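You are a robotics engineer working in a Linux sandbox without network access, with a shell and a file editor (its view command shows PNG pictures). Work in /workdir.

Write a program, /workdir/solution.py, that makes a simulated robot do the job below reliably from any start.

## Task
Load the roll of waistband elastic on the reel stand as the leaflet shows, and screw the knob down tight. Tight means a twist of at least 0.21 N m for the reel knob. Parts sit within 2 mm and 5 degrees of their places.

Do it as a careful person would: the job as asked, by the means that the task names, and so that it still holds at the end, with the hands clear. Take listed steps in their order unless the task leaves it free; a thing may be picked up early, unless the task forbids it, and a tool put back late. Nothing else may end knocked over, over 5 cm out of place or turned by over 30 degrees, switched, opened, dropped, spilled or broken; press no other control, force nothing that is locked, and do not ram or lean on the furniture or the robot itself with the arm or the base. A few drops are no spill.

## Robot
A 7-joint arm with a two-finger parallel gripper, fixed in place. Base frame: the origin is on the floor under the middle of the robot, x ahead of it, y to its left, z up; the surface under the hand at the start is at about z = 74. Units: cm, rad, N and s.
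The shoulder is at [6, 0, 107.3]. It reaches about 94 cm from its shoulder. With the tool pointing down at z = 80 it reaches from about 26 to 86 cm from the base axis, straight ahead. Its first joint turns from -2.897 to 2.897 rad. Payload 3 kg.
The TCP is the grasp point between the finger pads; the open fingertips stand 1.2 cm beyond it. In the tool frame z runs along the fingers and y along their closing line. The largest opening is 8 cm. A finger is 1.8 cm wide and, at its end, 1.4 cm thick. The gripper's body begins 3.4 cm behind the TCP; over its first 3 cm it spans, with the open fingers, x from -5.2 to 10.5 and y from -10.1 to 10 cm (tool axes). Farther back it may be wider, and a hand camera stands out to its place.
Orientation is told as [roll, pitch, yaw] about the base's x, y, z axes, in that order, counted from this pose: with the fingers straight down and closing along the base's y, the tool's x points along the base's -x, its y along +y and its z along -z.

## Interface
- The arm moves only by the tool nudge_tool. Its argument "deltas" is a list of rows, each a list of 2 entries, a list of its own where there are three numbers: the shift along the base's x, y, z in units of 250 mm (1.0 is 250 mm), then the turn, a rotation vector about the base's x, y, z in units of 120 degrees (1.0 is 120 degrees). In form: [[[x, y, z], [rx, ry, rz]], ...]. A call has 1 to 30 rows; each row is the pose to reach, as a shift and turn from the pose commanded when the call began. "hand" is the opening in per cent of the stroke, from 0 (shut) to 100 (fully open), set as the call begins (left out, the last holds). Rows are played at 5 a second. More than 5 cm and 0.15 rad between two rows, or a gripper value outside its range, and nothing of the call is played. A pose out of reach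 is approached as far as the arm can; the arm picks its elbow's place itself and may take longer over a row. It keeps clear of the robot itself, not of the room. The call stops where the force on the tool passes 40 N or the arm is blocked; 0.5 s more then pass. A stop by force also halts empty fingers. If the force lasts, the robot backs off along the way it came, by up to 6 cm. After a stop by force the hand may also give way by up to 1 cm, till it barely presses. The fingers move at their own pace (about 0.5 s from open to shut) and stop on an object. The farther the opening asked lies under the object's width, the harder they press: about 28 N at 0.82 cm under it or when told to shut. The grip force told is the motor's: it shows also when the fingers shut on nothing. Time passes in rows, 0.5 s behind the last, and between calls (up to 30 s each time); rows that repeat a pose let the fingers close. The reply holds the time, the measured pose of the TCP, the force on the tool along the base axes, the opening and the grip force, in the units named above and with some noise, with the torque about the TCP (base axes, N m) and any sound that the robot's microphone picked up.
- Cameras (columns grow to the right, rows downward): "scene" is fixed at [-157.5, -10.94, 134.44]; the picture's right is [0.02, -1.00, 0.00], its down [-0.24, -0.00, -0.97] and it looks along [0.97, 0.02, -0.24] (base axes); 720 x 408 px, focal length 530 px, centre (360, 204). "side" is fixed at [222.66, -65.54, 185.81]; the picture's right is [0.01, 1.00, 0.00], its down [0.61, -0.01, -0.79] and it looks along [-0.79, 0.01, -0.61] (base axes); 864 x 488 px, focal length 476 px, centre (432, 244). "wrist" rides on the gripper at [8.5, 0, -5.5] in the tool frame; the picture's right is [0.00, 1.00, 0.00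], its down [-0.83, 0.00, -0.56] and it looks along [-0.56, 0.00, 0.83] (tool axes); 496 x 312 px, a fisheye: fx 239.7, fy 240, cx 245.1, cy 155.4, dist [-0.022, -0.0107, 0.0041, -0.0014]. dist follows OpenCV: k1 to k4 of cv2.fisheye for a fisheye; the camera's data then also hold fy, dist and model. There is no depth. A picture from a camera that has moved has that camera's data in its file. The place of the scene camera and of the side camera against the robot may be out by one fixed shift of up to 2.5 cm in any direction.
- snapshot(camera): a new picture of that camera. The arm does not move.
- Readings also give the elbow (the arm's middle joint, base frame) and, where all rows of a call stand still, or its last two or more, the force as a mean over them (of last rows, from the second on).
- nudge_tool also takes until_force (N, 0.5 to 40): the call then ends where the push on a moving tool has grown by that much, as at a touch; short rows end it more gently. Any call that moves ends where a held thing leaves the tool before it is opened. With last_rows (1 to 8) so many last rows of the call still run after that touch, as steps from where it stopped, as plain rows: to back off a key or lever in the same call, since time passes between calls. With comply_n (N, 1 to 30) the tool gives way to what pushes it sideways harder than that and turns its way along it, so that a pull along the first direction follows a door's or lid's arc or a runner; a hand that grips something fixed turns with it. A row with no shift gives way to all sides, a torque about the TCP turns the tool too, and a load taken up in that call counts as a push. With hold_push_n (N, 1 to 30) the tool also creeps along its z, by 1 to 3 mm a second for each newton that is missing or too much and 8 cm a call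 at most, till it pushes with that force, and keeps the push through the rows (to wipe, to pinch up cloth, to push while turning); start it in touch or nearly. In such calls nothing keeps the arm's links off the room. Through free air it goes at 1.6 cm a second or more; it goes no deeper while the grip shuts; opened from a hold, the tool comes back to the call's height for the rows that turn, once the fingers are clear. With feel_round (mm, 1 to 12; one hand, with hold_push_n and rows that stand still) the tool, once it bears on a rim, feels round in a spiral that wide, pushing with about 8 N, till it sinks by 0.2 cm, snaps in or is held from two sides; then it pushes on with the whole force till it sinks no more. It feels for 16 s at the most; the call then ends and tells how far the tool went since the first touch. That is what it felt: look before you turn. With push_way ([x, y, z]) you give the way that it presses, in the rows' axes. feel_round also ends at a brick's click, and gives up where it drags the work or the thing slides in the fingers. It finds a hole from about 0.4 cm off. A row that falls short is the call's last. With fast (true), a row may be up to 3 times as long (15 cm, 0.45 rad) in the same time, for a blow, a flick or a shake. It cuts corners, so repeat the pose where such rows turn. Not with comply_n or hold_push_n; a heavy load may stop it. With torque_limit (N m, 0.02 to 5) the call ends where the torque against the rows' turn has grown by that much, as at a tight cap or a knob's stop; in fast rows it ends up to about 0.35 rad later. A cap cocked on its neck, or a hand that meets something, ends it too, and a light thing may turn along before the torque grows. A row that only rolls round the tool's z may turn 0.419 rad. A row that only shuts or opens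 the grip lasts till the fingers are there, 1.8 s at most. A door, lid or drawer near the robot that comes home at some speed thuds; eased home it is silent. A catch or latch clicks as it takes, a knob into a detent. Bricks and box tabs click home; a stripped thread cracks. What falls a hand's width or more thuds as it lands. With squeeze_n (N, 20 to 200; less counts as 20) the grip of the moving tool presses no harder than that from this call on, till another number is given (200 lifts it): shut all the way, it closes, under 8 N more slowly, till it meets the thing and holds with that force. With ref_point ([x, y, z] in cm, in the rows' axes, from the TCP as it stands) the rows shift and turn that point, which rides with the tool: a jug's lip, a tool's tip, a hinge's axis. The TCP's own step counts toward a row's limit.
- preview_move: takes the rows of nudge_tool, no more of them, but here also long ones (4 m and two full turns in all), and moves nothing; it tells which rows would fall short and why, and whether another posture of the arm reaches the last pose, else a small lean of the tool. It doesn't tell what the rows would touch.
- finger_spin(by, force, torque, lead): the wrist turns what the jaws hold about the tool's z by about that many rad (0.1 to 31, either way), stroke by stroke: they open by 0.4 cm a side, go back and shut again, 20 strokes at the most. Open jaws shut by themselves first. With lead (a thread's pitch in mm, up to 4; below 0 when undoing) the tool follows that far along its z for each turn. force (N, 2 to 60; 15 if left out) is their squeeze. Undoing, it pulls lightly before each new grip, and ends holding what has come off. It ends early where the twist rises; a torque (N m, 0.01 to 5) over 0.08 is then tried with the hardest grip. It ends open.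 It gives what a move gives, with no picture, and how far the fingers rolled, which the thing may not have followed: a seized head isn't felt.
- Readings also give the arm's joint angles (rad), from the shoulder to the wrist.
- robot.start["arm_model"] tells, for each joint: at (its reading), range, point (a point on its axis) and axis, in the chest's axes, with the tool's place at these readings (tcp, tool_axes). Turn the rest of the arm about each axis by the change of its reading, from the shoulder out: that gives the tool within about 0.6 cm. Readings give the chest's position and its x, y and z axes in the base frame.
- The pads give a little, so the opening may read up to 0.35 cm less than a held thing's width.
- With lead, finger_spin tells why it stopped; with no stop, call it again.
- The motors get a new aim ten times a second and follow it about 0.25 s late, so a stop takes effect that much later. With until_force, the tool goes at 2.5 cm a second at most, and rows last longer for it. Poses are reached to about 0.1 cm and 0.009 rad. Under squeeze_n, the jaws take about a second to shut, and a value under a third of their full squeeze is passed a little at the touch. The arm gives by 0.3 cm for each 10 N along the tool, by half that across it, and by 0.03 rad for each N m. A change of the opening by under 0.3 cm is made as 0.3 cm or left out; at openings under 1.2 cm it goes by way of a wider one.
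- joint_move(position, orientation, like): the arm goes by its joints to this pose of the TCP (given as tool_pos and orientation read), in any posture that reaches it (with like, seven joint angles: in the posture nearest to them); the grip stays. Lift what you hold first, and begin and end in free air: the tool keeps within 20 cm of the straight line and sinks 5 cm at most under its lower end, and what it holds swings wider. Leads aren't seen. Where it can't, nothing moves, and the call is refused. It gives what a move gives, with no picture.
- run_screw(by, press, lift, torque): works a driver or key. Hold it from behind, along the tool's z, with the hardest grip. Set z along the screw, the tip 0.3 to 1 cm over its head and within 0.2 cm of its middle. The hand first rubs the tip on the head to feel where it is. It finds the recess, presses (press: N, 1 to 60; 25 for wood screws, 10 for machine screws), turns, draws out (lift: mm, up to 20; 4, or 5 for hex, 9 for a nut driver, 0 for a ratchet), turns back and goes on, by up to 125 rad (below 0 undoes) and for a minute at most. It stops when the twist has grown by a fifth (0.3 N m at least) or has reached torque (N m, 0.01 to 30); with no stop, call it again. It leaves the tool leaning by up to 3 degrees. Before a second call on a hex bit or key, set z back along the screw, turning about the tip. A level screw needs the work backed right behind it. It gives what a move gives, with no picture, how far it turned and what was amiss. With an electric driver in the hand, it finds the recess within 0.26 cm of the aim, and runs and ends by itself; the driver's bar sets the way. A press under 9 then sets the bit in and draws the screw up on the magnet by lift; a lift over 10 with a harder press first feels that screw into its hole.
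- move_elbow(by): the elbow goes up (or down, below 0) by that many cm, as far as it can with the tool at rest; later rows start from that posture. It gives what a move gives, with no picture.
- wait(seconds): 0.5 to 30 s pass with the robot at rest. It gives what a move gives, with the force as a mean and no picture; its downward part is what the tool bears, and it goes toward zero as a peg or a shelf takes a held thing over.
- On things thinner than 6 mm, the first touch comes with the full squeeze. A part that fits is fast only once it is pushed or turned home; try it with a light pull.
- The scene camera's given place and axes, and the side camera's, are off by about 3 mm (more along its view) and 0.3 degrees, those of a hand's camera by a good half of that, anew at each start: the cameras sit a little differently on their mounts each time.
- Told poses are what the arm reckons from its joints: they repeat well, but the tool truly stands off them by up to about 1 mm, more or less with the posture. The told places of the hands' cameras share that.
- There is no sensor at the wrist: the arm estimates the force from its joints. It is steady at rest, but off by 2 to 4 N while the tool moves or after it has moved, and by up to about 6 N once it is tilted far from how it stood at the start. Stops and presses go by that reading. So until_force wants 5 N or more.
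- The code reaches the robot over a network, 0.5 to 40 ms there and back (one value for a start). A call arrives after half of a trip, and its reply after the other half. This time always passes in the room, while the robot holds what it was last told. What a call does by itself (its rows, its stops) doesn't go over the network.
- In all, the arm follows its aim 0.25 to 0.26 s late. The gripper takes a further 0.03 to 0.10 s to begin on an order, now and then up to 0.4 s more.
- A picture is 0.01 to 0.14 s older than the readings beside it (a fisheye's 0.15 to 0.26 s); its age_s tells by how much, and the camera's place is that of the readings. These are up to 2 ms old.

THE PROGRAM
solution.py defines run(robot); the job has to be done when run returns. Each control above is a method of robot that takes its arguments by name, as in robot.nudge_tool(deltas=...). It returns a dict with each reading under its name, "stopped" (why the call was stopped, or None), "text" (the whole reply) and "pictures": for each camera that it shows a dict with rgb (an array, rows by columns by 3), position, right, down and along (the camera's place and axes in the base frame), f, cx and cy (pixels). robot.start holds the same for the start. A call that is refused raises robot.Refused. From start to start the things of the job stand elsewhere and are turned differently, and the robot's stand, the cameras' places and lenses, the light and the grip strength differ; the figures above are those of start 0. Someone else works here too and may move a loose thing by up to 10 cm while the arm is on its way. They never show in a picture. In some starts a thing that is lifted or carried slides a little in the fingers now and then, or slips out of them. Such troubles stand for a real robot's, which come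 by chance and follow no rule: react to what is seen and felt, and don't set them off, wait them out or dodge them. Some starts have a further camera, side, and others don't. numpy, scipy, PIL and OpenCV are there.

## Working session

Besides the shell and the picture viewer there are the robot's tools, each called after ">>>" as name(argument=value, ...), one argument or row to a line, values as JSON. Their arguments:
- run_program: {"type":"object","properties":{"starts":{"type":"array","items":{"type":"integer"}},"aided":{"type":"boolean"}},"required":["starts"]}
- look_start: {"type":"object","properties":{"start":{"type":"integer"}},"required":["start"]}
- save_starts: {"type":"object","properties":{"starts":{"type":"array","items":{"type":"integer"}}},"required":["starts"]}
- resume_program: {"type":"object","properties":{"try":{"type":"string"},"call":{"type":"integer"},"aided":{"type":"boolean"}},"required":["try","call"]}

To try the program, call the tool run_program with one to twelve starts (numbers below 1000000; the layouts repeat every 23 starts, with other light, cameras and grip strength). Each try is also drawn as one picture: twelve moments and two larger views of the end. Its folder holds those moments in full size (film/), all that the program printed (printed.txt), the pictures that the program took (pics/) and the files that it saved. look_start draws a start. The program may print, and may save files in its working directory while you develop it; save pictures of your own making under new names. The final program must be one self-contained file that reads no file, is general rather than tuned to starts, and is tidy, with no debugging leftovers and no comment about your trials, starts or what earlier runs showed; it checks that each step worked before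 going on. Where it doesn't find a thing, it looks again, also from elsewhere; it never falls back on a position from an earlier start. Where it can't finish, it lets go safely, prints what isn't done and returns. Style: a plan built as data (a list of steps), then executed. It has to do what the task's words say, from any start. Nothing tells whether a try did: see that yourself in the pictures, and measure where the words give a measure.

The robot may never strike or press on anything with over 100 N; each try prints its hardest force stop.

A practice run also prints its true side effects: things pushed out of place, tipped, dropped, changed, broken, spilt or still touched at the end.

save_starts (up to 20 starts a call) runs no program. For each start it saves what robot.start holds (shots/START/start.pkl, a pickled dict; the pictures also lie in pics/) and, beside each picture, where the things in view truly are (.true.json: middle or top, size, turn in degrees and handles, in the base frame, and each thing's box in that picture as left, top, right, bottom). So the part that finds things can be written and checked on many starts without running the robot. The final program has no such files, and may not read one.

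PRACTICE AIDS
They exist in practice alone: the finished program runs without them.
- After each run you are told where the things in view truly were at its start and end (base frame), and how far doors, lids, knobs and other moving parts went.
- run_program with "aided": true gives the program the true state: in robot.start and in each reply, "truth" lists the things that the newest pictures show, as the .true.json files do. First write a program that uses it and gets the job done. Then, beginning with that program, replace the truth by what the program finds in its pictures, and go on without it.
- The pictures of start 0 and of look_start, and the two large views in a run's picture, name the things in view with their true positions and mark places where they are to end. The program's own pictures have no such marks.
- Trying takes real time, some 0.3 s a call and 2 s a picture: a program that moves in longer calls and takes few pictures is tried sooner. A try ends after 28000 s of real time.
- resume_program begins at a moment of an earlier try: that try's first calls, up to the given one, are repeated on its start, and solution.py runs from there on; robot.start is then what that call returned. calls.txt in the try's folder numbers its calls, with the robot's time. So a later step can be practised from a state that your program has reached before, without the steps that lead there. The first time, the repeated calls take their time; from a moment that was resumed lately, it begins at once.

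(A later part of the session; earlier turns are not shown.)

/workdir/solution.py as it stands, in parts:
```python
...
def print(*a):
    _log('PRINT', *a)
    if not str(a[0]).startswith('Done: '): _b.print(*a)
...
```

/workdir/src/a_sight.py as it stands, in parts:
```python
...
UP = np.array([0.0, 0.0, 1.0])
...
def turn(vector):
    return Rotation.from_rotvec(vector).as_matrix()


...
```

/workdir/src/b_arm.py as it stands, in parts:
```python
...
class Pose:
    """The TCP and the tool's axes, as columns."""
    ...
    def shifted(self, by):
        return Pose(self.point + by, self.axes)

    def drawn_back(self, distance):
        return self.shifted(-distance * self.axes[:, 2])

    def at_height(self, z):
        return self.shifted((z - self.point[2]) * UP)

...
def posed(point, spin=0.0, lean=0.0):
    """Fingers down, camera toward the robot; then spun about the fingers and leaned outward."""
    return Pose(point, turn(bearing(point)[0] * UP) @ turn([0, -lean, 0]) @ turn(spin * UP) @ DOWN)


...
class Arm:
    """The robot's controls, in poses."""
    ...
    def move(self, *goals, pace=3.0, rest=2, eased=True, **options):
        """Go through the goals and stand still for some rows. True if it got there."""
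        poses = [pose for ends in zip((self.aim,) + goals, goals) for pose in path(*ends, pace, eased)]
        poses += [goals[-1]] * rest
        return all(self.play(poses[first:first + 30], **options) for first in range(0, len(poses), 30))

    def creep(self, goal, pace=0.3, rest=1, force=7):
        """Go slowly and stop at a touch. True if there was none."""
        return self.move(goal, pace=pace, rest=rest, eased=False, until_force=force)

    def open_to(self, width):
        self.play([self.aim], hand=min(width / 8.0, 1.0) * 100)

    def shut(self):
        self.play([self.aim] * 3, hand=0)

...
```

View /tmp/a.png

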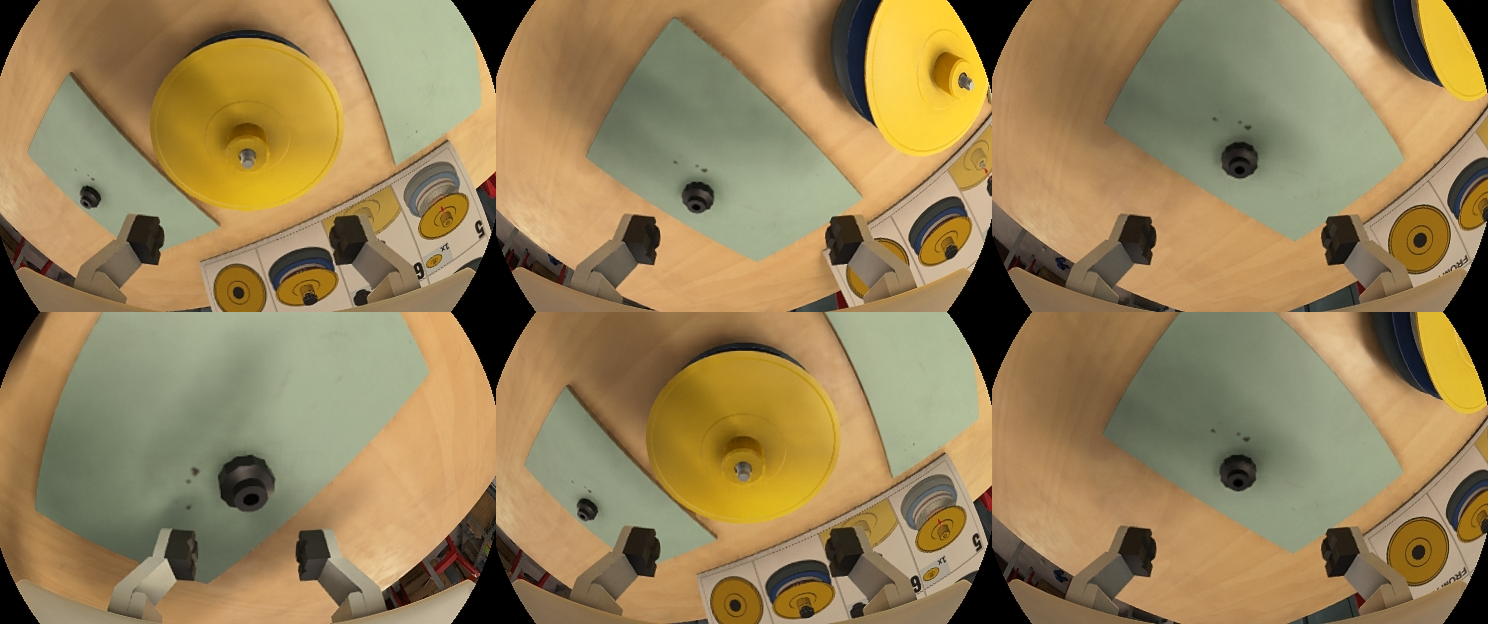

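```bash
cd /workdir && cat > /tmp/expA.py <<'E'


import pickle
def tipped(point, spin, tip):
    return Pose(point, posed(point, spin).axes @ turn([0, tip, 0]))
def run(robot):
    arm = Arm(robot); n = [0]
    def show(tag):
        r = robot.snapshot(camera='wrist'); T = {t['name']: t for t in r.get('truth') or []}
        pickle.dump(dict(pic=r['pictures']['wrist'], truth=r.get('truth'), state={k: v for k, v in arm.reading.items() if k != 'pictures'}, err=np.array([-0.01, 0.08, -0.18]), who=tag, held=None), open('snap_%03d.pkl' % n[0], 'wb')); n[0] += 1
        k = T.get('reel knob'); print('  snap', tag, k and (k['centre'], k['tilt'], k['yaw'], k['foot_top_z']), flush=True)
        return k
    def say(tag):
        r = arm.reading; print(tag, r['tool_pos'], 'F', r['force'], 'gap', r['finger_gap'], (r['stopped'] or '')[:60], 'q', r['joint angles'], flush=True)
    P = lambda *a: np.array(a, float)
    arm.move(arm.aim.shifted(4 * UP), posed(P(75, -9, 89)), posed(P(75, -9, 77.5)))
    arm.creep(posed(P(75, -9, 76.5))); arm.open_to(5); arm.move(arm.aim.shifted(8 * UP)); show('set')
    for y, tips in ((2.0, (-20, -27, -34)), (-9.0, (45, 58, 66, 74))):
        for tip in tips:
            arm.move(tipped(P(60, y, 82), np.pi / 2, np.radians(tip)), tipped(P(60, y, 79.3), np.pi / 2, np.radians(tip)), hand=45); say('over %d' % tip)
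            arm.creep(arm.aim.at_height(75.5), pace=0.25); say('   touch')
            arm.move(arm.aim.at_height(82), rest=0)
    def inspect(tag, c):
        for spin in (0.0, -1.0, 1.0):
            pose = posed(P(c[0], c[1], 86.8 if spin == 0 else 81.5), spin)
            arm.move(pose.shifted(3.0 * pose.axes[:, 0] * (spin != 0)), hand=100); k = show(tag) 
        return k
    arm.move(posed(P(75, -9, 85)))
    k = inspect('upright', (75, -9))
    for name, a, b in (('lean', -20, 32), ('side', -20, 18), ('down', -20, 70)):
        c = P(k['centre'][0] - 0.05, k['centre'][1] + 0.1, 76.42)
        g = tipped(c, np.pi / 2, np.radians(a))
        arm.move(g.at_height(82), g.drawn_back(3), hand=62); arm.creep(g); arm.shut(); say('held')
        e = tipped(P(62, -4, 76.0), np.pi / 2, np.radians(b))
        arm.move(arm.aim.shifted(3 * UP), e.at_height(79.5), pace=2); arm.creep(e, pace=0.2); say('down ' + name)
        arm.open_to(5); arm.move(arm.aim.shifted(6 * UP))
        k = inspect(name, (62, -4))
E
cat src/a_sight.py src/b_arm.py /tmp/expA.py > solution.py
```

```text
(no output)
```

>>> resume_program(
  try="011_start5",
  call=105,
  aided=true,
)

```text
start 5: the program ran to its end; ended at 307 s after 72 calls; force stops 0; side effects: none; picture: runs/016_start5/film.png
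truly, at the start (base frame, cm): reel stand middle [63.7, -24.6, 78.4], turned -84.0 degrees; lower flange middle [50.4, -2.8, 76.1], turned -72.0 degrees; reel core middle [53.5, -41.0, 76.0], turned -90.0 degrees; elastic roll middle [69.5, -46.6, 76.0], turned -68.0 degrees; upper flange middle [70.5, -4.5, 75.8], turned -90.0 degrees; reel knob middle [53.5, -49.0, 75.8], turned -90.0 degrees; elastic board middle [61.0, -44.5, 74.4], turned -90.0 degrees
truly, at the end (base frame, cm): reel stand middle [63.7, -24.6, 78.4], turned -84.0 degrees; lower flange middle [63.7, -24.6, 78.3], turned -91.0 degrees; elastic roll middle [63.7, -24.6, 78.5], turned -54.0 degrees; upper flange middle [63.7, -24.6, 80.8], turned -109.0 degrees; reel knob middle [76.6, -6.0, 76.1], turned 177.0 degrees; flange board middle [62.7, -4.5, 74.4], turned -90.0 degrees; leaflet middle [90.2, -24.6, 87.3], turned -91.0 degrees; elastic board middle [61.0, -44.5, 74.4], turned -90.0 degrees
76.29] F [-0.3, 3.6, 0.4] gap 3.54 stopped in row 15: the force on the tool changed by as much  q [0.464, 0.74, -0.461, 2.033, -0.679, 0.763, -0.75]
over 58 [60.04, -8.93, 79.29] F [-0.9, 2.7, -0.2] gap 3.56  q [0.564, 0.764, -0.499, 1.983, -0.763, 0.984, -0.675]
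   touch [60.06, -8.93, 76.79] F [-0.9, 3.7, -1.0] gap 3.56 stopped in row 13: the force on the tool changed by as much  q [0.548, 0.824, -0.483, 1.955, -0.756, 0.96, -0.653]
over 66 [59.89, -9.04, 79.31] F [-0.8, 3.1, -0.9] gap 3.56  q [0.602, 0.831, -0.506, 1.934, -0.799, 1.094, -0.627]
   touch [59.91, -9.08, 77.71] F [-1.0, 3.4, 0.1] gap 3.56 stopped in row 9: the force on the tool changed by as much a q [0.59, 0.867, -0.496, 1.915, -0.794, 1.08, -0.614]
over 74 [60.02, -8.97, 79.23] F [-1.6, 3.9, -0.9] gap 3.56  q [0.635, 0.915, -0.511, 1.868, -0.822, 1.215, -0.595]
   touch [60.09, -8.95, 78.57] F [-0.8, 4.0, 0.8] gap 3.56 stopped in row 5: the force on the tool changed by as much a q [0.63, 0.929, -0.506, 1.857, -0.819, 1.21, -0.592]
  snap upright ([75.1, -9.1, 75.8], 0, -52.0, [74.8, 76.9])
  snap upright ([75.1, -9.1, 75.8], 0, -52.0, [74.8, 76.9])
  snap upright ([75.1, -9.1, 75.8], 0, -52.0, [74.8, 76.9])
held [74.94, -9.67, 78.38] F [0.0, 0.4, -1.0] gap 0.0  q [-0.394, 0.88, 0.234, 1.543, 0.239, 0.78, -1.855]
down lean [62.06, -4.02, 76.27] F [-0.5, 3.0, 3.5] gap 0.0  q [0.374, 0.675, -0.346, 2.046, -0.581, 0.632, -0.904]
  snap lean ([75.1, -9.1, 75.8], 0, -52.0, [74.8, 76.9])
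  snap lean ([75.1, -9.1, 75.8], 0, -52.0, [74.8, 76.9])
  snap lean ([75.1, -9.1, 75.8], 0, -52.0, [74.8, 76.9])
held [74.87, -9.66, 78.24] F [-3.4, -1.6, 6.6] gap 0.0  q [-0.389, 0.88, 0.227, 1.543, 0.244, 0.782, -1.862]
down side [62.04, -4.06, 76.21] F [1.1, 1.7, 1.5] gap 0.0 stopped in row 18: the force on the tool changed by as much  q [0.208, 0.623, -0.234, 2.101, -0.379, 0.49, -1.145]
  snap side ([75.3, -7.5, 75.8], 0, -102.0, [74.8, 76.9])
  snap side ([75.3, -7.5, 75.8], 0, -102.0, [74.8, 76.9])
  snap side ([75.3, -7.5, 75.8], 0, -102.0, [74.8, 76.9])
held [75.2, -8.13, 78.28] F [-2.7, -1.8, 6.4] gap 0.0  q [-0.386, 0.888, 0.251, 1.536, 0.22, 0.784, -1.843]
down down [62.01, -3.91, 78.1] F [-1.2, 4.1, 0.0] gap 0.0 stopped in row 9: the force on the tool changed by as much a q [0.691, 0.923, -0.503, 1.836, -0.792, 1.148, -0.635]
  snap down ([76.6, -6.0, 76.1], 47, 177.0, [73.9, 78.4])
  snap down ([76.6, -6.0, 76.1], 47, 177.0, [73.9, 78.4])
  snap down ([76.6, -6.0, 76.1], 47, 177.0, [73.9, 78.4])
```

```bash
cd /workdir && cat runs/016_start5/printed.txt | cut -c1-220 | head -24
```

```text
  snap set ([75.1, -9.1, 75.8], 0, -52.0, [74.8, 76.9])
over -20 [60.02, 1.97, 79.35] F [-0.4, -0.1, 0.8] gap 3.56  q [-0.302, 0.511, 0.281, 2.201, 0.436, 0.518, -2.047]
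   touch [60.08, 1.95, 76.22] F [-0.4, -1.6, 2.7] gap 3.56 stopped in row 16: the force on the tool changed by as much  q [-0.302, 0.595, 0.283, 2.173, 0.433, 0.466, -2.065]
over -27 [59.94, 2.03, 79.29] F [-1.6, -0.1, 0.8] gap 3.56  q [-0.408, 0.543, 0.36, 2.176, 0.543, 0.583, -2.175]
   touch [60.01, 2.02, 76.28] F [-0.6, -0.8, 2.4] gap 3.56 stopped in row 16: the force on the tool changed by as much  q [-0.405, 0.621, 0.356, 2.149, 0.538, 0.532, -2.194]
over -34 [59.92, 2.07, 79.22] F [-0.7, -1.6, 1.6] gap 3.56  q [-0.494, 0.579, 0.412, 2.145, 0.616, 0.661, -2.267]
   touch [59.89, 2.02, 76.27] F [0.0, -1.3, 1.2] gap 3.56 stopped in row 15: the force on the tool changed by as much  q [-0.489, 0.654, 0.408, 2.121, 0.613, 0.614, -2.293]
over 45 [60.0, -8.97, 79.31] F [-1.1, 3.6, -0.6] gap 3.56  q [0.48, 0.665, -0.476, 2.063, -0.682, 0.801, -0.778]
   touch [60.04, -9.02, 76.29] F [-0.3, 3.6, 0.4] gap 3.54 stopped in row 15: the force on the tool changed by as much  q [0.464, 0.74, -0.461, 2.033, -0.679, 0.763, -0.75]
over 58 [60.04, -8.93, 79.29] F [-0.9, 2.7, -0.2] gap 3.56  q [0.564, 0.764, -0.499, 1.983, -0.763, 0.984, -0.675]
   touch [60.06, -8.93, 76.79] F [-0.9, 3.7, -1.0] gap 3.56 stopped in row 13: the force on the tool changed by as much  q [0.548, 0.824, -0.483, 1.955, -0.756, 0.96, -0.653]
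over 66 [59.89, -9.04, 79.31] F [-0.8, 3.1, -0.9] gap 3.56  q [0.602, 0.831, -0.506, 1.934, -0.799, 1.094, -0.627]
   touch [59.91, -9.08, 77.71] F [-1.0, 3.4, 0.1] gap 3.56 stopped in row 9: the force on the tool changed by as much a q [0.59, 0.867, -0.496, 1.915, -0.794, 1.08, -0.614]
over 74 [60.02, -8.97, 79.23] F [-1.6, 3.9, -0.9] gap 3.56  q [0.635, 0.915, -0.511, 1.868, -0.822, 1.215, -0.595]
   touch [60.09, -8.95, 78.57] F [-0.8, 4.0, 0.8] gap 3.56 stopped in row 5: the force on the tool changed by as much a q [0.63, 0.929, -0.506, 1.857, -0.819, 1.21, -0.592]
  snap upright ([75.1, -9.1, 75.8], 0, -52.0, [74.8, 76.9])
  snap upright ([75.1, -9.1, 75.8], 0, -52.0, [74.8, 76.9])
  snap upright ([75.1, -9.1, 75.8], 0, -52.0, [74.8, 76.9])
held [74.94, -9.67, 78.38] F [0.0, 0.4, -1.0] gap 0.0  q [-0.394, 0.88, 0.234, 1.543, 0.239, 0.78, -1.855]
down lean [62.06, -4.02, 76.27] F [-0.5, 3.0, 3.5] gap 0.0  q [0.374, 0.675, -0.346, 2.046, -0.581, 0.632, -0.904]
  snap lean ([75.1, -9.1, 75.8], 0, -52.0, [74.8, 76.9])
  snap lean ([75.1, -9.1, 75.8], 0, -52.0, [74.8, 76.9])
  snap lean ([75.1, -9.1, 75.8], 0, -52.0, [74.8, 76.9])
held [74.87, -9.66, 78.24] F [-3.4, -1.6, 6.6] gap 0.0  q [-0.389, 0.88, 0.227, 1.543, 0.244, 0.782, -1.862]
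```

```bash
cd /workdir && ls && wc -l src/*.py dev/*.py && cat mk.sh && cat src/a_sight.py
```

```text
dev
mk.sh
pics
runs
shots
solution.py
src
start0
tab.py
  251 src/a_sight.py
  133 src/b_arm.py
  611 src/c_job.py
   43 dev/base.py
   44 dev/bundle.py
  484 dev/c_job_v1.py
   52 dev/colours.py
   18 dev/det.py
   36 dev/ev.py
   37 dev/evalfit.py
   28 dev/geo.py
   53 dev/hook.py
   62 dev/meas.py
    8 dev/nospin.py
   12 dev/sheet.py
 1872 total
#!/bin/bash
cd /workdir; cat src/a_sight.py src/b_arm.py src/c_job.py > solution.py
for f in "$@"; do cat $f >> solution.py; done
python3 -c "import ast;ast.parse(open('solution.py').read())"
"""Load the roll of elastic on the reel stand and screw the knob down tight.

All parts are round, so each is found in the wrist camera's pictures by its colour and then
measured by fitting its circular edges. Units are cm, rad and N, in the robot's base frame.
"""
from contextlib import suppress
from dataclasses import dataclass, replace

import cv2
import numpy as np
from scipy.ndimage import gaussian_filter1d
from scipy.optimize import least_squares
from scipy.spatial.transform import Rotation

UP = np.array([0.0, 0.0, 1.0])
TABLE = 74.0


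# ---------------------------------------------------------------- the parts

@dataclass(frozen=True)
class Circle:
    """A round edge of a part: the 'far' or 'near' half of its outline, 'all' round, or a 'hole'."""
    radius: float
    height: float
    side: str


@dataclass(frozen=True)
class Part:
    """A round part. Heights count from its foot."""
    name: str
    colour: str
    radius: float
    height: float
    face: float          # height of the disc that shows from above
    bore: float          # radius of the middle that does not show its colour
    circles: tuple


STAND = Part('reel stand', 'slate', 7.2, 8.8, 1.3, 0.0, (Circle(7.16, 1.3, 'all'),))
LOWER = Part('lower flange', 'blue', 7.0, 2.6, 0.3, 0.0, (Circle(6.98, 0.29, 'all'),))
CORE = Part('reel core', 'red', 2.5, 2.5, 1.6, 1.2,
            (Circle(2.45, 2.43, 'far'), Circle(2.49, 0.12, 'near'), Circle(1.44, 2.39, 'hole')))
ROLL = Part('elastic roll', 'white', 5.5, 2.5, 2.4, 2.8, (Circle(5.47, 2.38, 'far'), Circle(2.53, 2.5, 'hole')))
UPPER = Part('upper flange', 'yellow', 7.0, 2.1, 0.3, 0.0, (Circle(6.98, 0.29, 'all'),))
KNOB = Part('reel knob', 'black', 1.55, 2.1, 1.4, 0.0,
            (Circle(1.52, 1.92, 'far'), Circle(1.52, 0.9, 'near'), Circle(0.85, 0.0, 'near')))
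KNOB_CROWN = replace(KNOB, circles=KNOB.circles[:1])      # on the reel, the knob's lower edges lie in shadow
PARTS = (STAND, LOWER, CORE, ROLL, UPPER, KNOB)


@dataclass
class Spot:
    """Where a part is: the middle of its foot, its axis, and how well the picture agreed."""
    foot: np.ndarray
    axis: np.ndarray
    quality: float = 0.0

    def at(self, height):
        return self.foot + height * self.axis

    def spokes(self, count):
        first = unit(np.cross(self.axis, [0.6, 0.8, 0.01]))
        angles = np.arange(count)[:, None] * 2 * np.pi / count
        return np.cos(angles) * first + np.sin(angles) * np.cross(self.axis, first)


def unit(vectors):
    return vectors / np.maximum(np.linalg.norm(vectors, axis=-1, keepdims=True), 1e-9)


def turn(vector):
    return Rotation.from_rotvec(vector).as_matrix()


def ramp(value, zero, one):
    return np.clip((value - zero) / (one - zero), 0, 1)


# ---------------------------------------------------------------- seeing

class View:
    """One wrist picture: its fisheye camera, its colours, and which pixels are not hidden."""

    def __init__(self, picture, tcp, tool, gap):
        self.image = np.asarray(picture['rgb'], np.float32)
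        self.origin = np.array(picture['position'], float)
        self.axes = np.array([picture['right'], picture['down'], picture['along']], float)
        self.focal = np.array([picture['f'], picture.get('fy', picture['f'])])
        self.centre = np.array([picture['cx'], picture['cy']])
        self.warp = np.r_[np.array(picture['dist'])[::-1], 1.0]
        rows, columns = np.indices(self.image.shape[:2])
        self.clear = (np.hypot(columns - self.centre[0], rows - self.centre[1]) < 1.05 * self.focal[0]).astype(np.uint8)
        self.clear[:3] = self.clear[-3:] = self.clear[:, :3] = self.clear[:, -3:] = 0
        palm = np.array([[2.6, y, -3.2] for y in np.linspace(-12, 12, 25)])
        outline = self.project(tcp + palm @ tool.T)
        self.clear[rows > np.interp(columns, outline[:, 0], outline[:, 1])] = 0
        for side in (-1, 1):
            corners = [[x * half, side * (gap / 2 + y), z] for x in (-1, 1) for half, y, z in
                       ((0.7, 0.0, 1.1), (0.7, 1.3, 1.1), (0.9, 0.0, -0.7), (1.1, 0.9, -3.2), (1.1, 2.6, -3.2))]
            self.hide(tcp + np.array(corners) @ tool.T)
        self.colours = self.colour_maps()

    def colour_maps(self):
        """For each colour, how much each pixel looks like it, from 0 to 1."""
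        smooth = cv2.GaussianBlur(self.image, (0, 0), 0.8)
        logs = np.log(smooth + 8)
        red, blue = logs[..., 0] - logs[..., 1], logs[..., 2] - logs[..., 1]
        light = smooth.max(axis=2)
        light /= max(np.percentile(light[self.clear > 0], 85), 1.0)
        return {
            'blue': ramp(blue, 0.09, 0.2),
            'yellow': ramp(-blue - 1.3 * np.maximum(red, 0), 0.2, 0.35),
            'red': ramp(red + 0.5 * blue, 0.1, 0.22),
            'slate': ramp(light, 0.88, 0.66) * ramp(blue - red, -0.2, -0.04) * ramp(blue, 0.2, 0.1),
            'black': ramp(light, 0.55, 0.33) * ramp(np.hypot(red, blue), 0.9, 0.6),
            'white': ramp(light, 0.4, 0.55) * ramp(red, -0.04, 0.0) * ramp(red - blue, 0.42, 0.28)
                     * ramp(blue, 0.15, 0.05),
            'ground': ramp(light, 0.35, 0.55) * np.maximum(ramp(red, 0.0, -0.04), ramp(blue, -0.16, -0.26)),
        }

    def project(self, points):
        local = (points - self.origin) @ self.axes.T
        off_axis = np.maximum(np.hypot(local[..., 0], local[..., 1]), 1e-9)
        angle = np.arctan2(off_axis, local[..., 2])
        spread = angle * np.polyval(self.warp, angle ** 2)
        return local[..., :2] * (spread / off_axis)[..., None] * self.focal + self.centre

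    def hide(self, points):
        """Leave out the pixels that the hull of these points covers."""
        hull = cv2.convexHull(self.project(points).round().astype(np.int32))
        cv2.fillConvexPoly(self.clear, hull, 0)
        cv2.polylines(self.clear, [hull], True, 0, 5)

    def hide_part(self, part, spot):
        wall = (0.0, part.height) if part.bore else (0.0, part.face)
        self.hide(np.vstack([spot.at(height) + part.radius * spot.spokes(48) for height in wall]))

    @staticmethod
    def sample(layer, pixels):
        pixels = pixels.astype(np.float32)
        return cv2.remap(layer, pixels[..., 0], pixels[..., 1], cv2.INTER_LINEAR)

    def shows(self, pixels):
        return self.sample(self.clear.astype(np.float32), np.atleast_3d(pixels.T).T).reshape(pixels.shape[:-1]) > 0.99


def edge_points(view, part, spot, reach):
    """Search across each circle of the part, up to reach cm, for where its edge really is."""
    found = []
    for circle in part.circles:
        radius, height, side = circle.radius, circle.height, circle.side
        spokes = spot.spokes(96 if radius > 3 else 48 if radius > 1 else 24)
        points = spot.at(height) + radius * spokes
        facing = np.sum(unit(view.origin - points) * spokes, axis=1)
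        pixels = view.project(points)
        keep = view.shows(pixels) & {'far': facing < -0.05, 'near': facing > 0.15}.get(side, True)
        for other in part.circles:
            if side == other.side == 'near' and other is not circle:
                rays, middle = points - view.origin, spot.at(other.height) - view.origin
                crossings = rays * (middle @ spot.axis / (rays @ spot.axis))[:, None]
                keep &= np.linalg.norm(crossings - middle, axis=1) > other.radius + 0.05
        if not keep.any():
            continue
        spokes, points, pixels = spokes[keep], points[keep], pixels[keep]
        along = unit(view.project(points + 0.01 * np.cross(spot.axis, spokes)) - pixels)
        across = np.c_[along[:, 1], -along[:, 0]]
        across *= np.sign(np.sum((view.project(points + 0.01 * spokes) - pixels) * across, axis=1))[:, None]
        across *= -1 if side == 'hole' else 1
        span = max(2.0, reach * view.focal[0] / np.linalg.norm(view.origin - spot.at(height)))
        steps = np.arange(-span - 2.5, span + 2.51, 0.25)
        lines = pixels[:, None] + steps[:, None] * across[:, None]
        profile = np.mean([view.sample(view.image, lines + k * along[:, None]) for k in (-1, 0, 1)], axis=0)
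        slope = np.linalg.norm(gaussian_filter1d(profile, 2.5, axis=1, order=1), axis=2)[:, 10:-10]
        colour = view.sample(view.colours[part.colour], lines)
        fall = np.clip(colour[:, :-20] - colour[:, 20:], 0, 1) if side != 'hole' else np.ones_like(slope)
        peak = (slope >= np.roll(slope, 1, axis=1)) & (slope >= np.roll(slope, -1, axis=1))
        peak[:, [0, -1]] = False
        merit = np.sqrt(slope) * (0.1 + fall) * peak * view.shows(lines)[:, 10:-10]
        best = np.clip(merit.argmax(axis=1), 1, slope.shape[1] - 2)
        each = np.arange(len(best))
        before, top, after = (slope[each, best + k] for k in (-1, 0, 1))
        offset = steps[best + 10] + 0.125 * np.clip((before - after) / np.minimum(before - 2 * top + after, -1e-6), -2, 2)
        weight = (merit[each, best] > 0) * ramp(top, 0.2, 1.0) * (0.2 + 0.8 * ramp(fall[each, best], 0.0, 0.4))
        found.append((view, height, radius * spokes, pixels + offset[:, None] * across, across, weight, span))
    return found


def measure(views, part, guess, reach=1.0, sway=(2.0, 1.0, 0.1)):
    """Fit the part's circles to the pictures. sway: how far off the guess may be (across, up, tilt)."""
    spot, pivot = guess, part.face
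    trust = 1 / np.array([sway[0], sway[0], sway[1], sway[2], sway[2]])
    start = np.r_[guess.at(pivot), 0.0, 0.0]
    tilts = guess.spokes(4)[:2]
    state = start
    for share in (1.0, 0.6, 0.3, 0.15, 0.0, 0.0):
        edges = [edge for view in views for edge in edge_points(view, part, spot, share * reach)]
        weights = np.concatenate([edge[5] for edge in edges] or [[]])
        if weights.sum() < 6:
            return Spot(guess.foot, guess.axis, 0.0)
        undo = turn(state[3:] @ tilts).T
        blur = max(0.4, 0.15 * max(edge[6] for edge in edges))

        def misses(x):
            rotation = turn(x[3:] @ tilts)
            middle = [x[:3] + (height - pivot) * (rotation @ guess.axis) for _, height, *_ in edges]
            return np.concatenate([np.sum((view.project(centre + arms @ (rotation @ undo).T) - pixels) * across, axis=1)
                                   for centre, (view, _, arms, pixels, across, *_) in zip(middle, edges)])

        def costs(x):
            miss = misses(x) / blur
            return np.r_[np.sign(miss) * np.sqrt(np.log1p(miss ** 2) * weights * 16 / len(miss)), (x - start) * trust]

        state = start + least_squares(lambda step: costs(start + step), state - start, method='lm', max_nfev=120).x
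        axis = turn(state[3:] @ tilts) @ guess.axis
        spot = Spot(state[:3] - pivot * axis, axis)
    spot.quality = float(np.sum(weights * ramp(np.abs(misses(state)), 1.5, 0.8)) / max(len(weights), 20))
    return spot


def candidates(view, part, base, count=4, cell=0.25):
    """Places in the view where a disc of the part's size and colour lies, if its foot is at height base."""
    depth = view.origin[2] - base - part.face
    middle = view.origin[:2] + 0.7 * depth * unit(view.axes[2, :2])
    steps = np.arange(-1.8 * depth, 1.8 * depth, cell)
    x, y = np.meshgrid(middle[0] + steps, middle[1] + steps, indexing='ij')
    pixels = view.project(np.stack([x, y, np.full_like(x, base + part.face)], axis=-1))
    seen = (view.shows(pixels) & (np.hypot(x - view.origin[0], y - view.origin[1]) < 1.9 * depth)).astype(np.float32)
    colour = view.sample(view.colours[part.colour], pixels).astype(np.float32)
    ground = view.sample(view.colours['ground'], pixels).astype(np.float32)
    half = np.arange(-int((part.radius + 2.5) / cell), int((part.radius + 2.5) / cell) + 1) * cell
    distance = np.hypot(*np.meshgrid(half, half))

    def mean(layer, zone):
        kernel = (zone / zone.sum()).astype(np.float32)
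        share = cv2.filter2D(seen, -1, kernel, borderType=cv2.BORDER_CONSTANT)
        total = cv2.filter2D(layer * seen, -1, kernel, borderType=cv2.BORDER_CONSTANT)
        return total / np.maximum(share, 0.05), share

    inside, share = mean(colour, (distance < part.radius - 0.2) & (distance >= part.bore))
    around = (distance > part.radius + 0.5) & (distance < part.radius + 2.5)
    score = (inside - mean(colour, around)[0]) * ramp(share, 0.2, 0.6) * (0.5 + 0.5 * mean(ground, around)[0])
    places = []
    for _ in range(count):
        best = np.unravel_index(score.argmax(), score.shape)
        if score[best] < 0.15:
            break
        places.append((float(score[best]), Spot(np.array([x[best], y[best], base]), UP)))
        score[np.hypot(x - x[best], y - y[best]) < part.radius + 1] = 0
    return places
```

```bash
cd /workdir && cat src/b_arm.py
```

```text
# ---------------------------------------------------------------- moving

SHOULDER = np.array([6.0, 0.0, 107.3])
DOWN = np.diag([-1.0, 1.0, -1.0])       # the tool's axes with the fingers straight down


@dataclass
class Pose:
    """The TCP and the tool's axes, as columns."""
    point: np.ndarray
    axes: np.ndarray

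    def shifted(self, by):
        return Pose(self.point + by, self.axes)

    def drawn_back(self, distance):
        return self.shifted(-distance * self.axes[:, 2])

    def at_height(self, z):
        return self.shifted((z - self.point[2]) * UP)

    def to_base(self, spot):
        return Spot(self.point + self.axes @ spot.foot, self.axes @ spot.axis)

    def to_tool(self, spot):
        return Spot((spot.foot - self.point) @ self.axes, spot.axis @ self.axes)

    def in_reach(self, spare=0.8):
        """The wrist lies 21 cm behind and 8.8 cm beside the TCP, at most 71.9 cm from the shoulder."""
        arm = self.point - SHOULDER
        along = arm @ self.axes[:, 2]
        return np.hypot(along - 21.0, np.sqrt(arm @ arm - along ** 2) - 8.8) < 71.9 - spare


def bearing(point):
    """Direction and level distance of a point from the shoulder."""
    x, y = point[:2] - SHOULDER[:2]
    return np.arctan2(y, x), np.hypot(x, y)


def point_at(direction, distance, z):
    return np.array([SHOULDER[0] + distance * np.cos(direction), SHOULDER[1] + distance * np.sin(direction), z])


def posed(point, spin=0.0, lean=0.0):
    """Fingers down, camera toward the robot; then spun about the fingers and leaned outward."""
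    return Pose(point, turn(bearing(point)[0] * UP) @ turn([0, -lean, 0]) @ turn(spin * UP) @ DOWN)


def path(start, end, pace, eased):
    """Poses from start to end, round the shoulder, so that the wrist never passes its stop."""
    ends = []
    for pose in (start, end):
        twist = Rotation.from_matrix(posed(pose.point).axes.T @ pose.axes).as_rotvec()
        ends.append(np.r_[bearing(pose.point), pose.point[2], twist])
    change = ends[1] - ends[0]
    length = np.linalg.norm([change[0] * max(ends[0][1], ends[1][1]), change[1], change[2]])
    angle = abs(change[0]) + np.linalg.norm(change[3:])
    count = int(np.ceil(max(length / pace, angle / 0.095, 1)))
    poses = []
    for share in np.arange(1, count + 1) / count:
        state = ends[0] + change * (share * share * (3 - 2 * share) if eased else share)
        point = point_at(*state[:3])
        poses.append(Pose(point, posed(point).axes @ turn(state[3:])))
    return poses


class Arm:
    """The robot's controls, in poses."""

    def __init__(self, robot):
        self.robot = robot
        self.reading = robot.start
        self.aim = self.pose
        self.camera_error = np.zeros(3)

    @property
    def pose(self):
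        axes = Rotation.from_euler('xyz', self.reading['orientation']).as_matrix() @ DOWN
        return Pose(np.array(self.reading['tool_pos'], float), axes)

    @property
    def gap(self):
        return self.reading['finger_gap']

    def play(self, poses, **options):
        """One call through these poses. True if it got to the last."""
        rows = [[list((pose.point - self.aim.point) / 25.0),
                 list(Rotation.from_matrix(pose.axes @ self.aim.axes.T).as_rotvec() / np.radians(120))]
                for pose in poses]
        self.reading = self.robot.nudge_tool(deltas=rows, **options)
        shift = np.linalg.norm(self.pose.point - poses[-1].point)
        twist = Rotation.from_matrix(self.pose.axes.T @ poses[-1].axes).magnitude()
        stopped = bool(self.reading['stopped'])
        self.aim = self.pose if stopped or shift > 0.2 or twist > 0.014 else poses[-1]
        return not stopped and shift < 1.2

    def move(self, *goals, pace=3.0, rest=2, eased=True, **options):
        """Go through the goals and stand still for some rows. True if it got there."""
        poses = [pose for ends in zip((self.aim,) + goals, goals) for pose in path(*ends, pace, eased)]
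        poses += [goals[-1]] * rest
        return all(self.play(poses[first:first + 30], **options) for first in range(0, len(poses), 30))

    def creep(self, goal, pace=0.3, rest=1, force=7):
        """Go slowly and stop at a touch. True if there was none."""
        return self.move(goal, pace=pace, rest=rest, eased=False, until_force=force)

    def open_to(self, width):
        self.play([self.aim], hand=min(width / 8.0, 1.0) * 100)

    def shut(self):
        self.play([self.aim] * 3, hand=0)

    def feel_for_hole(self, push):
        """Push lightly and feel round for the hole. True if the held part sank in, or is held sideways."""
        touch = self.pose.point
        self.play([self.aim] * 3, hold_push_n=push, feel_round=4)
        self.aim = self.pose
        return 'sank' in (self.reading['stopped'] or '') or np.linalg.norm((self.pose.point - touch)[:2]) < 0.2

    def screw(self, angle, torque, pitch):
        """Turn what is between the jaws, stroke by stroke. True if the twist rose to the torque."""
        self.reading = self.robot.finger_spin(by=angle, force=15, torque=torque, lead=float(np.sign(angle) * pitch))
        self.aim = self.pose
        return 'torque asked' in (self.reading['stopped'] or '')

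    def look(self):
        picture = dict(self.robot.snapshot(camera='wrist')['pictures']['wrist'])
        axes = np.array([picture['right'], picture['down'], picture['along']])
        picture['position'] = picture['position'] + self.camera_error @ axes
        return View(picture, self.pose.point, self.pose.axes, self.gap)
```

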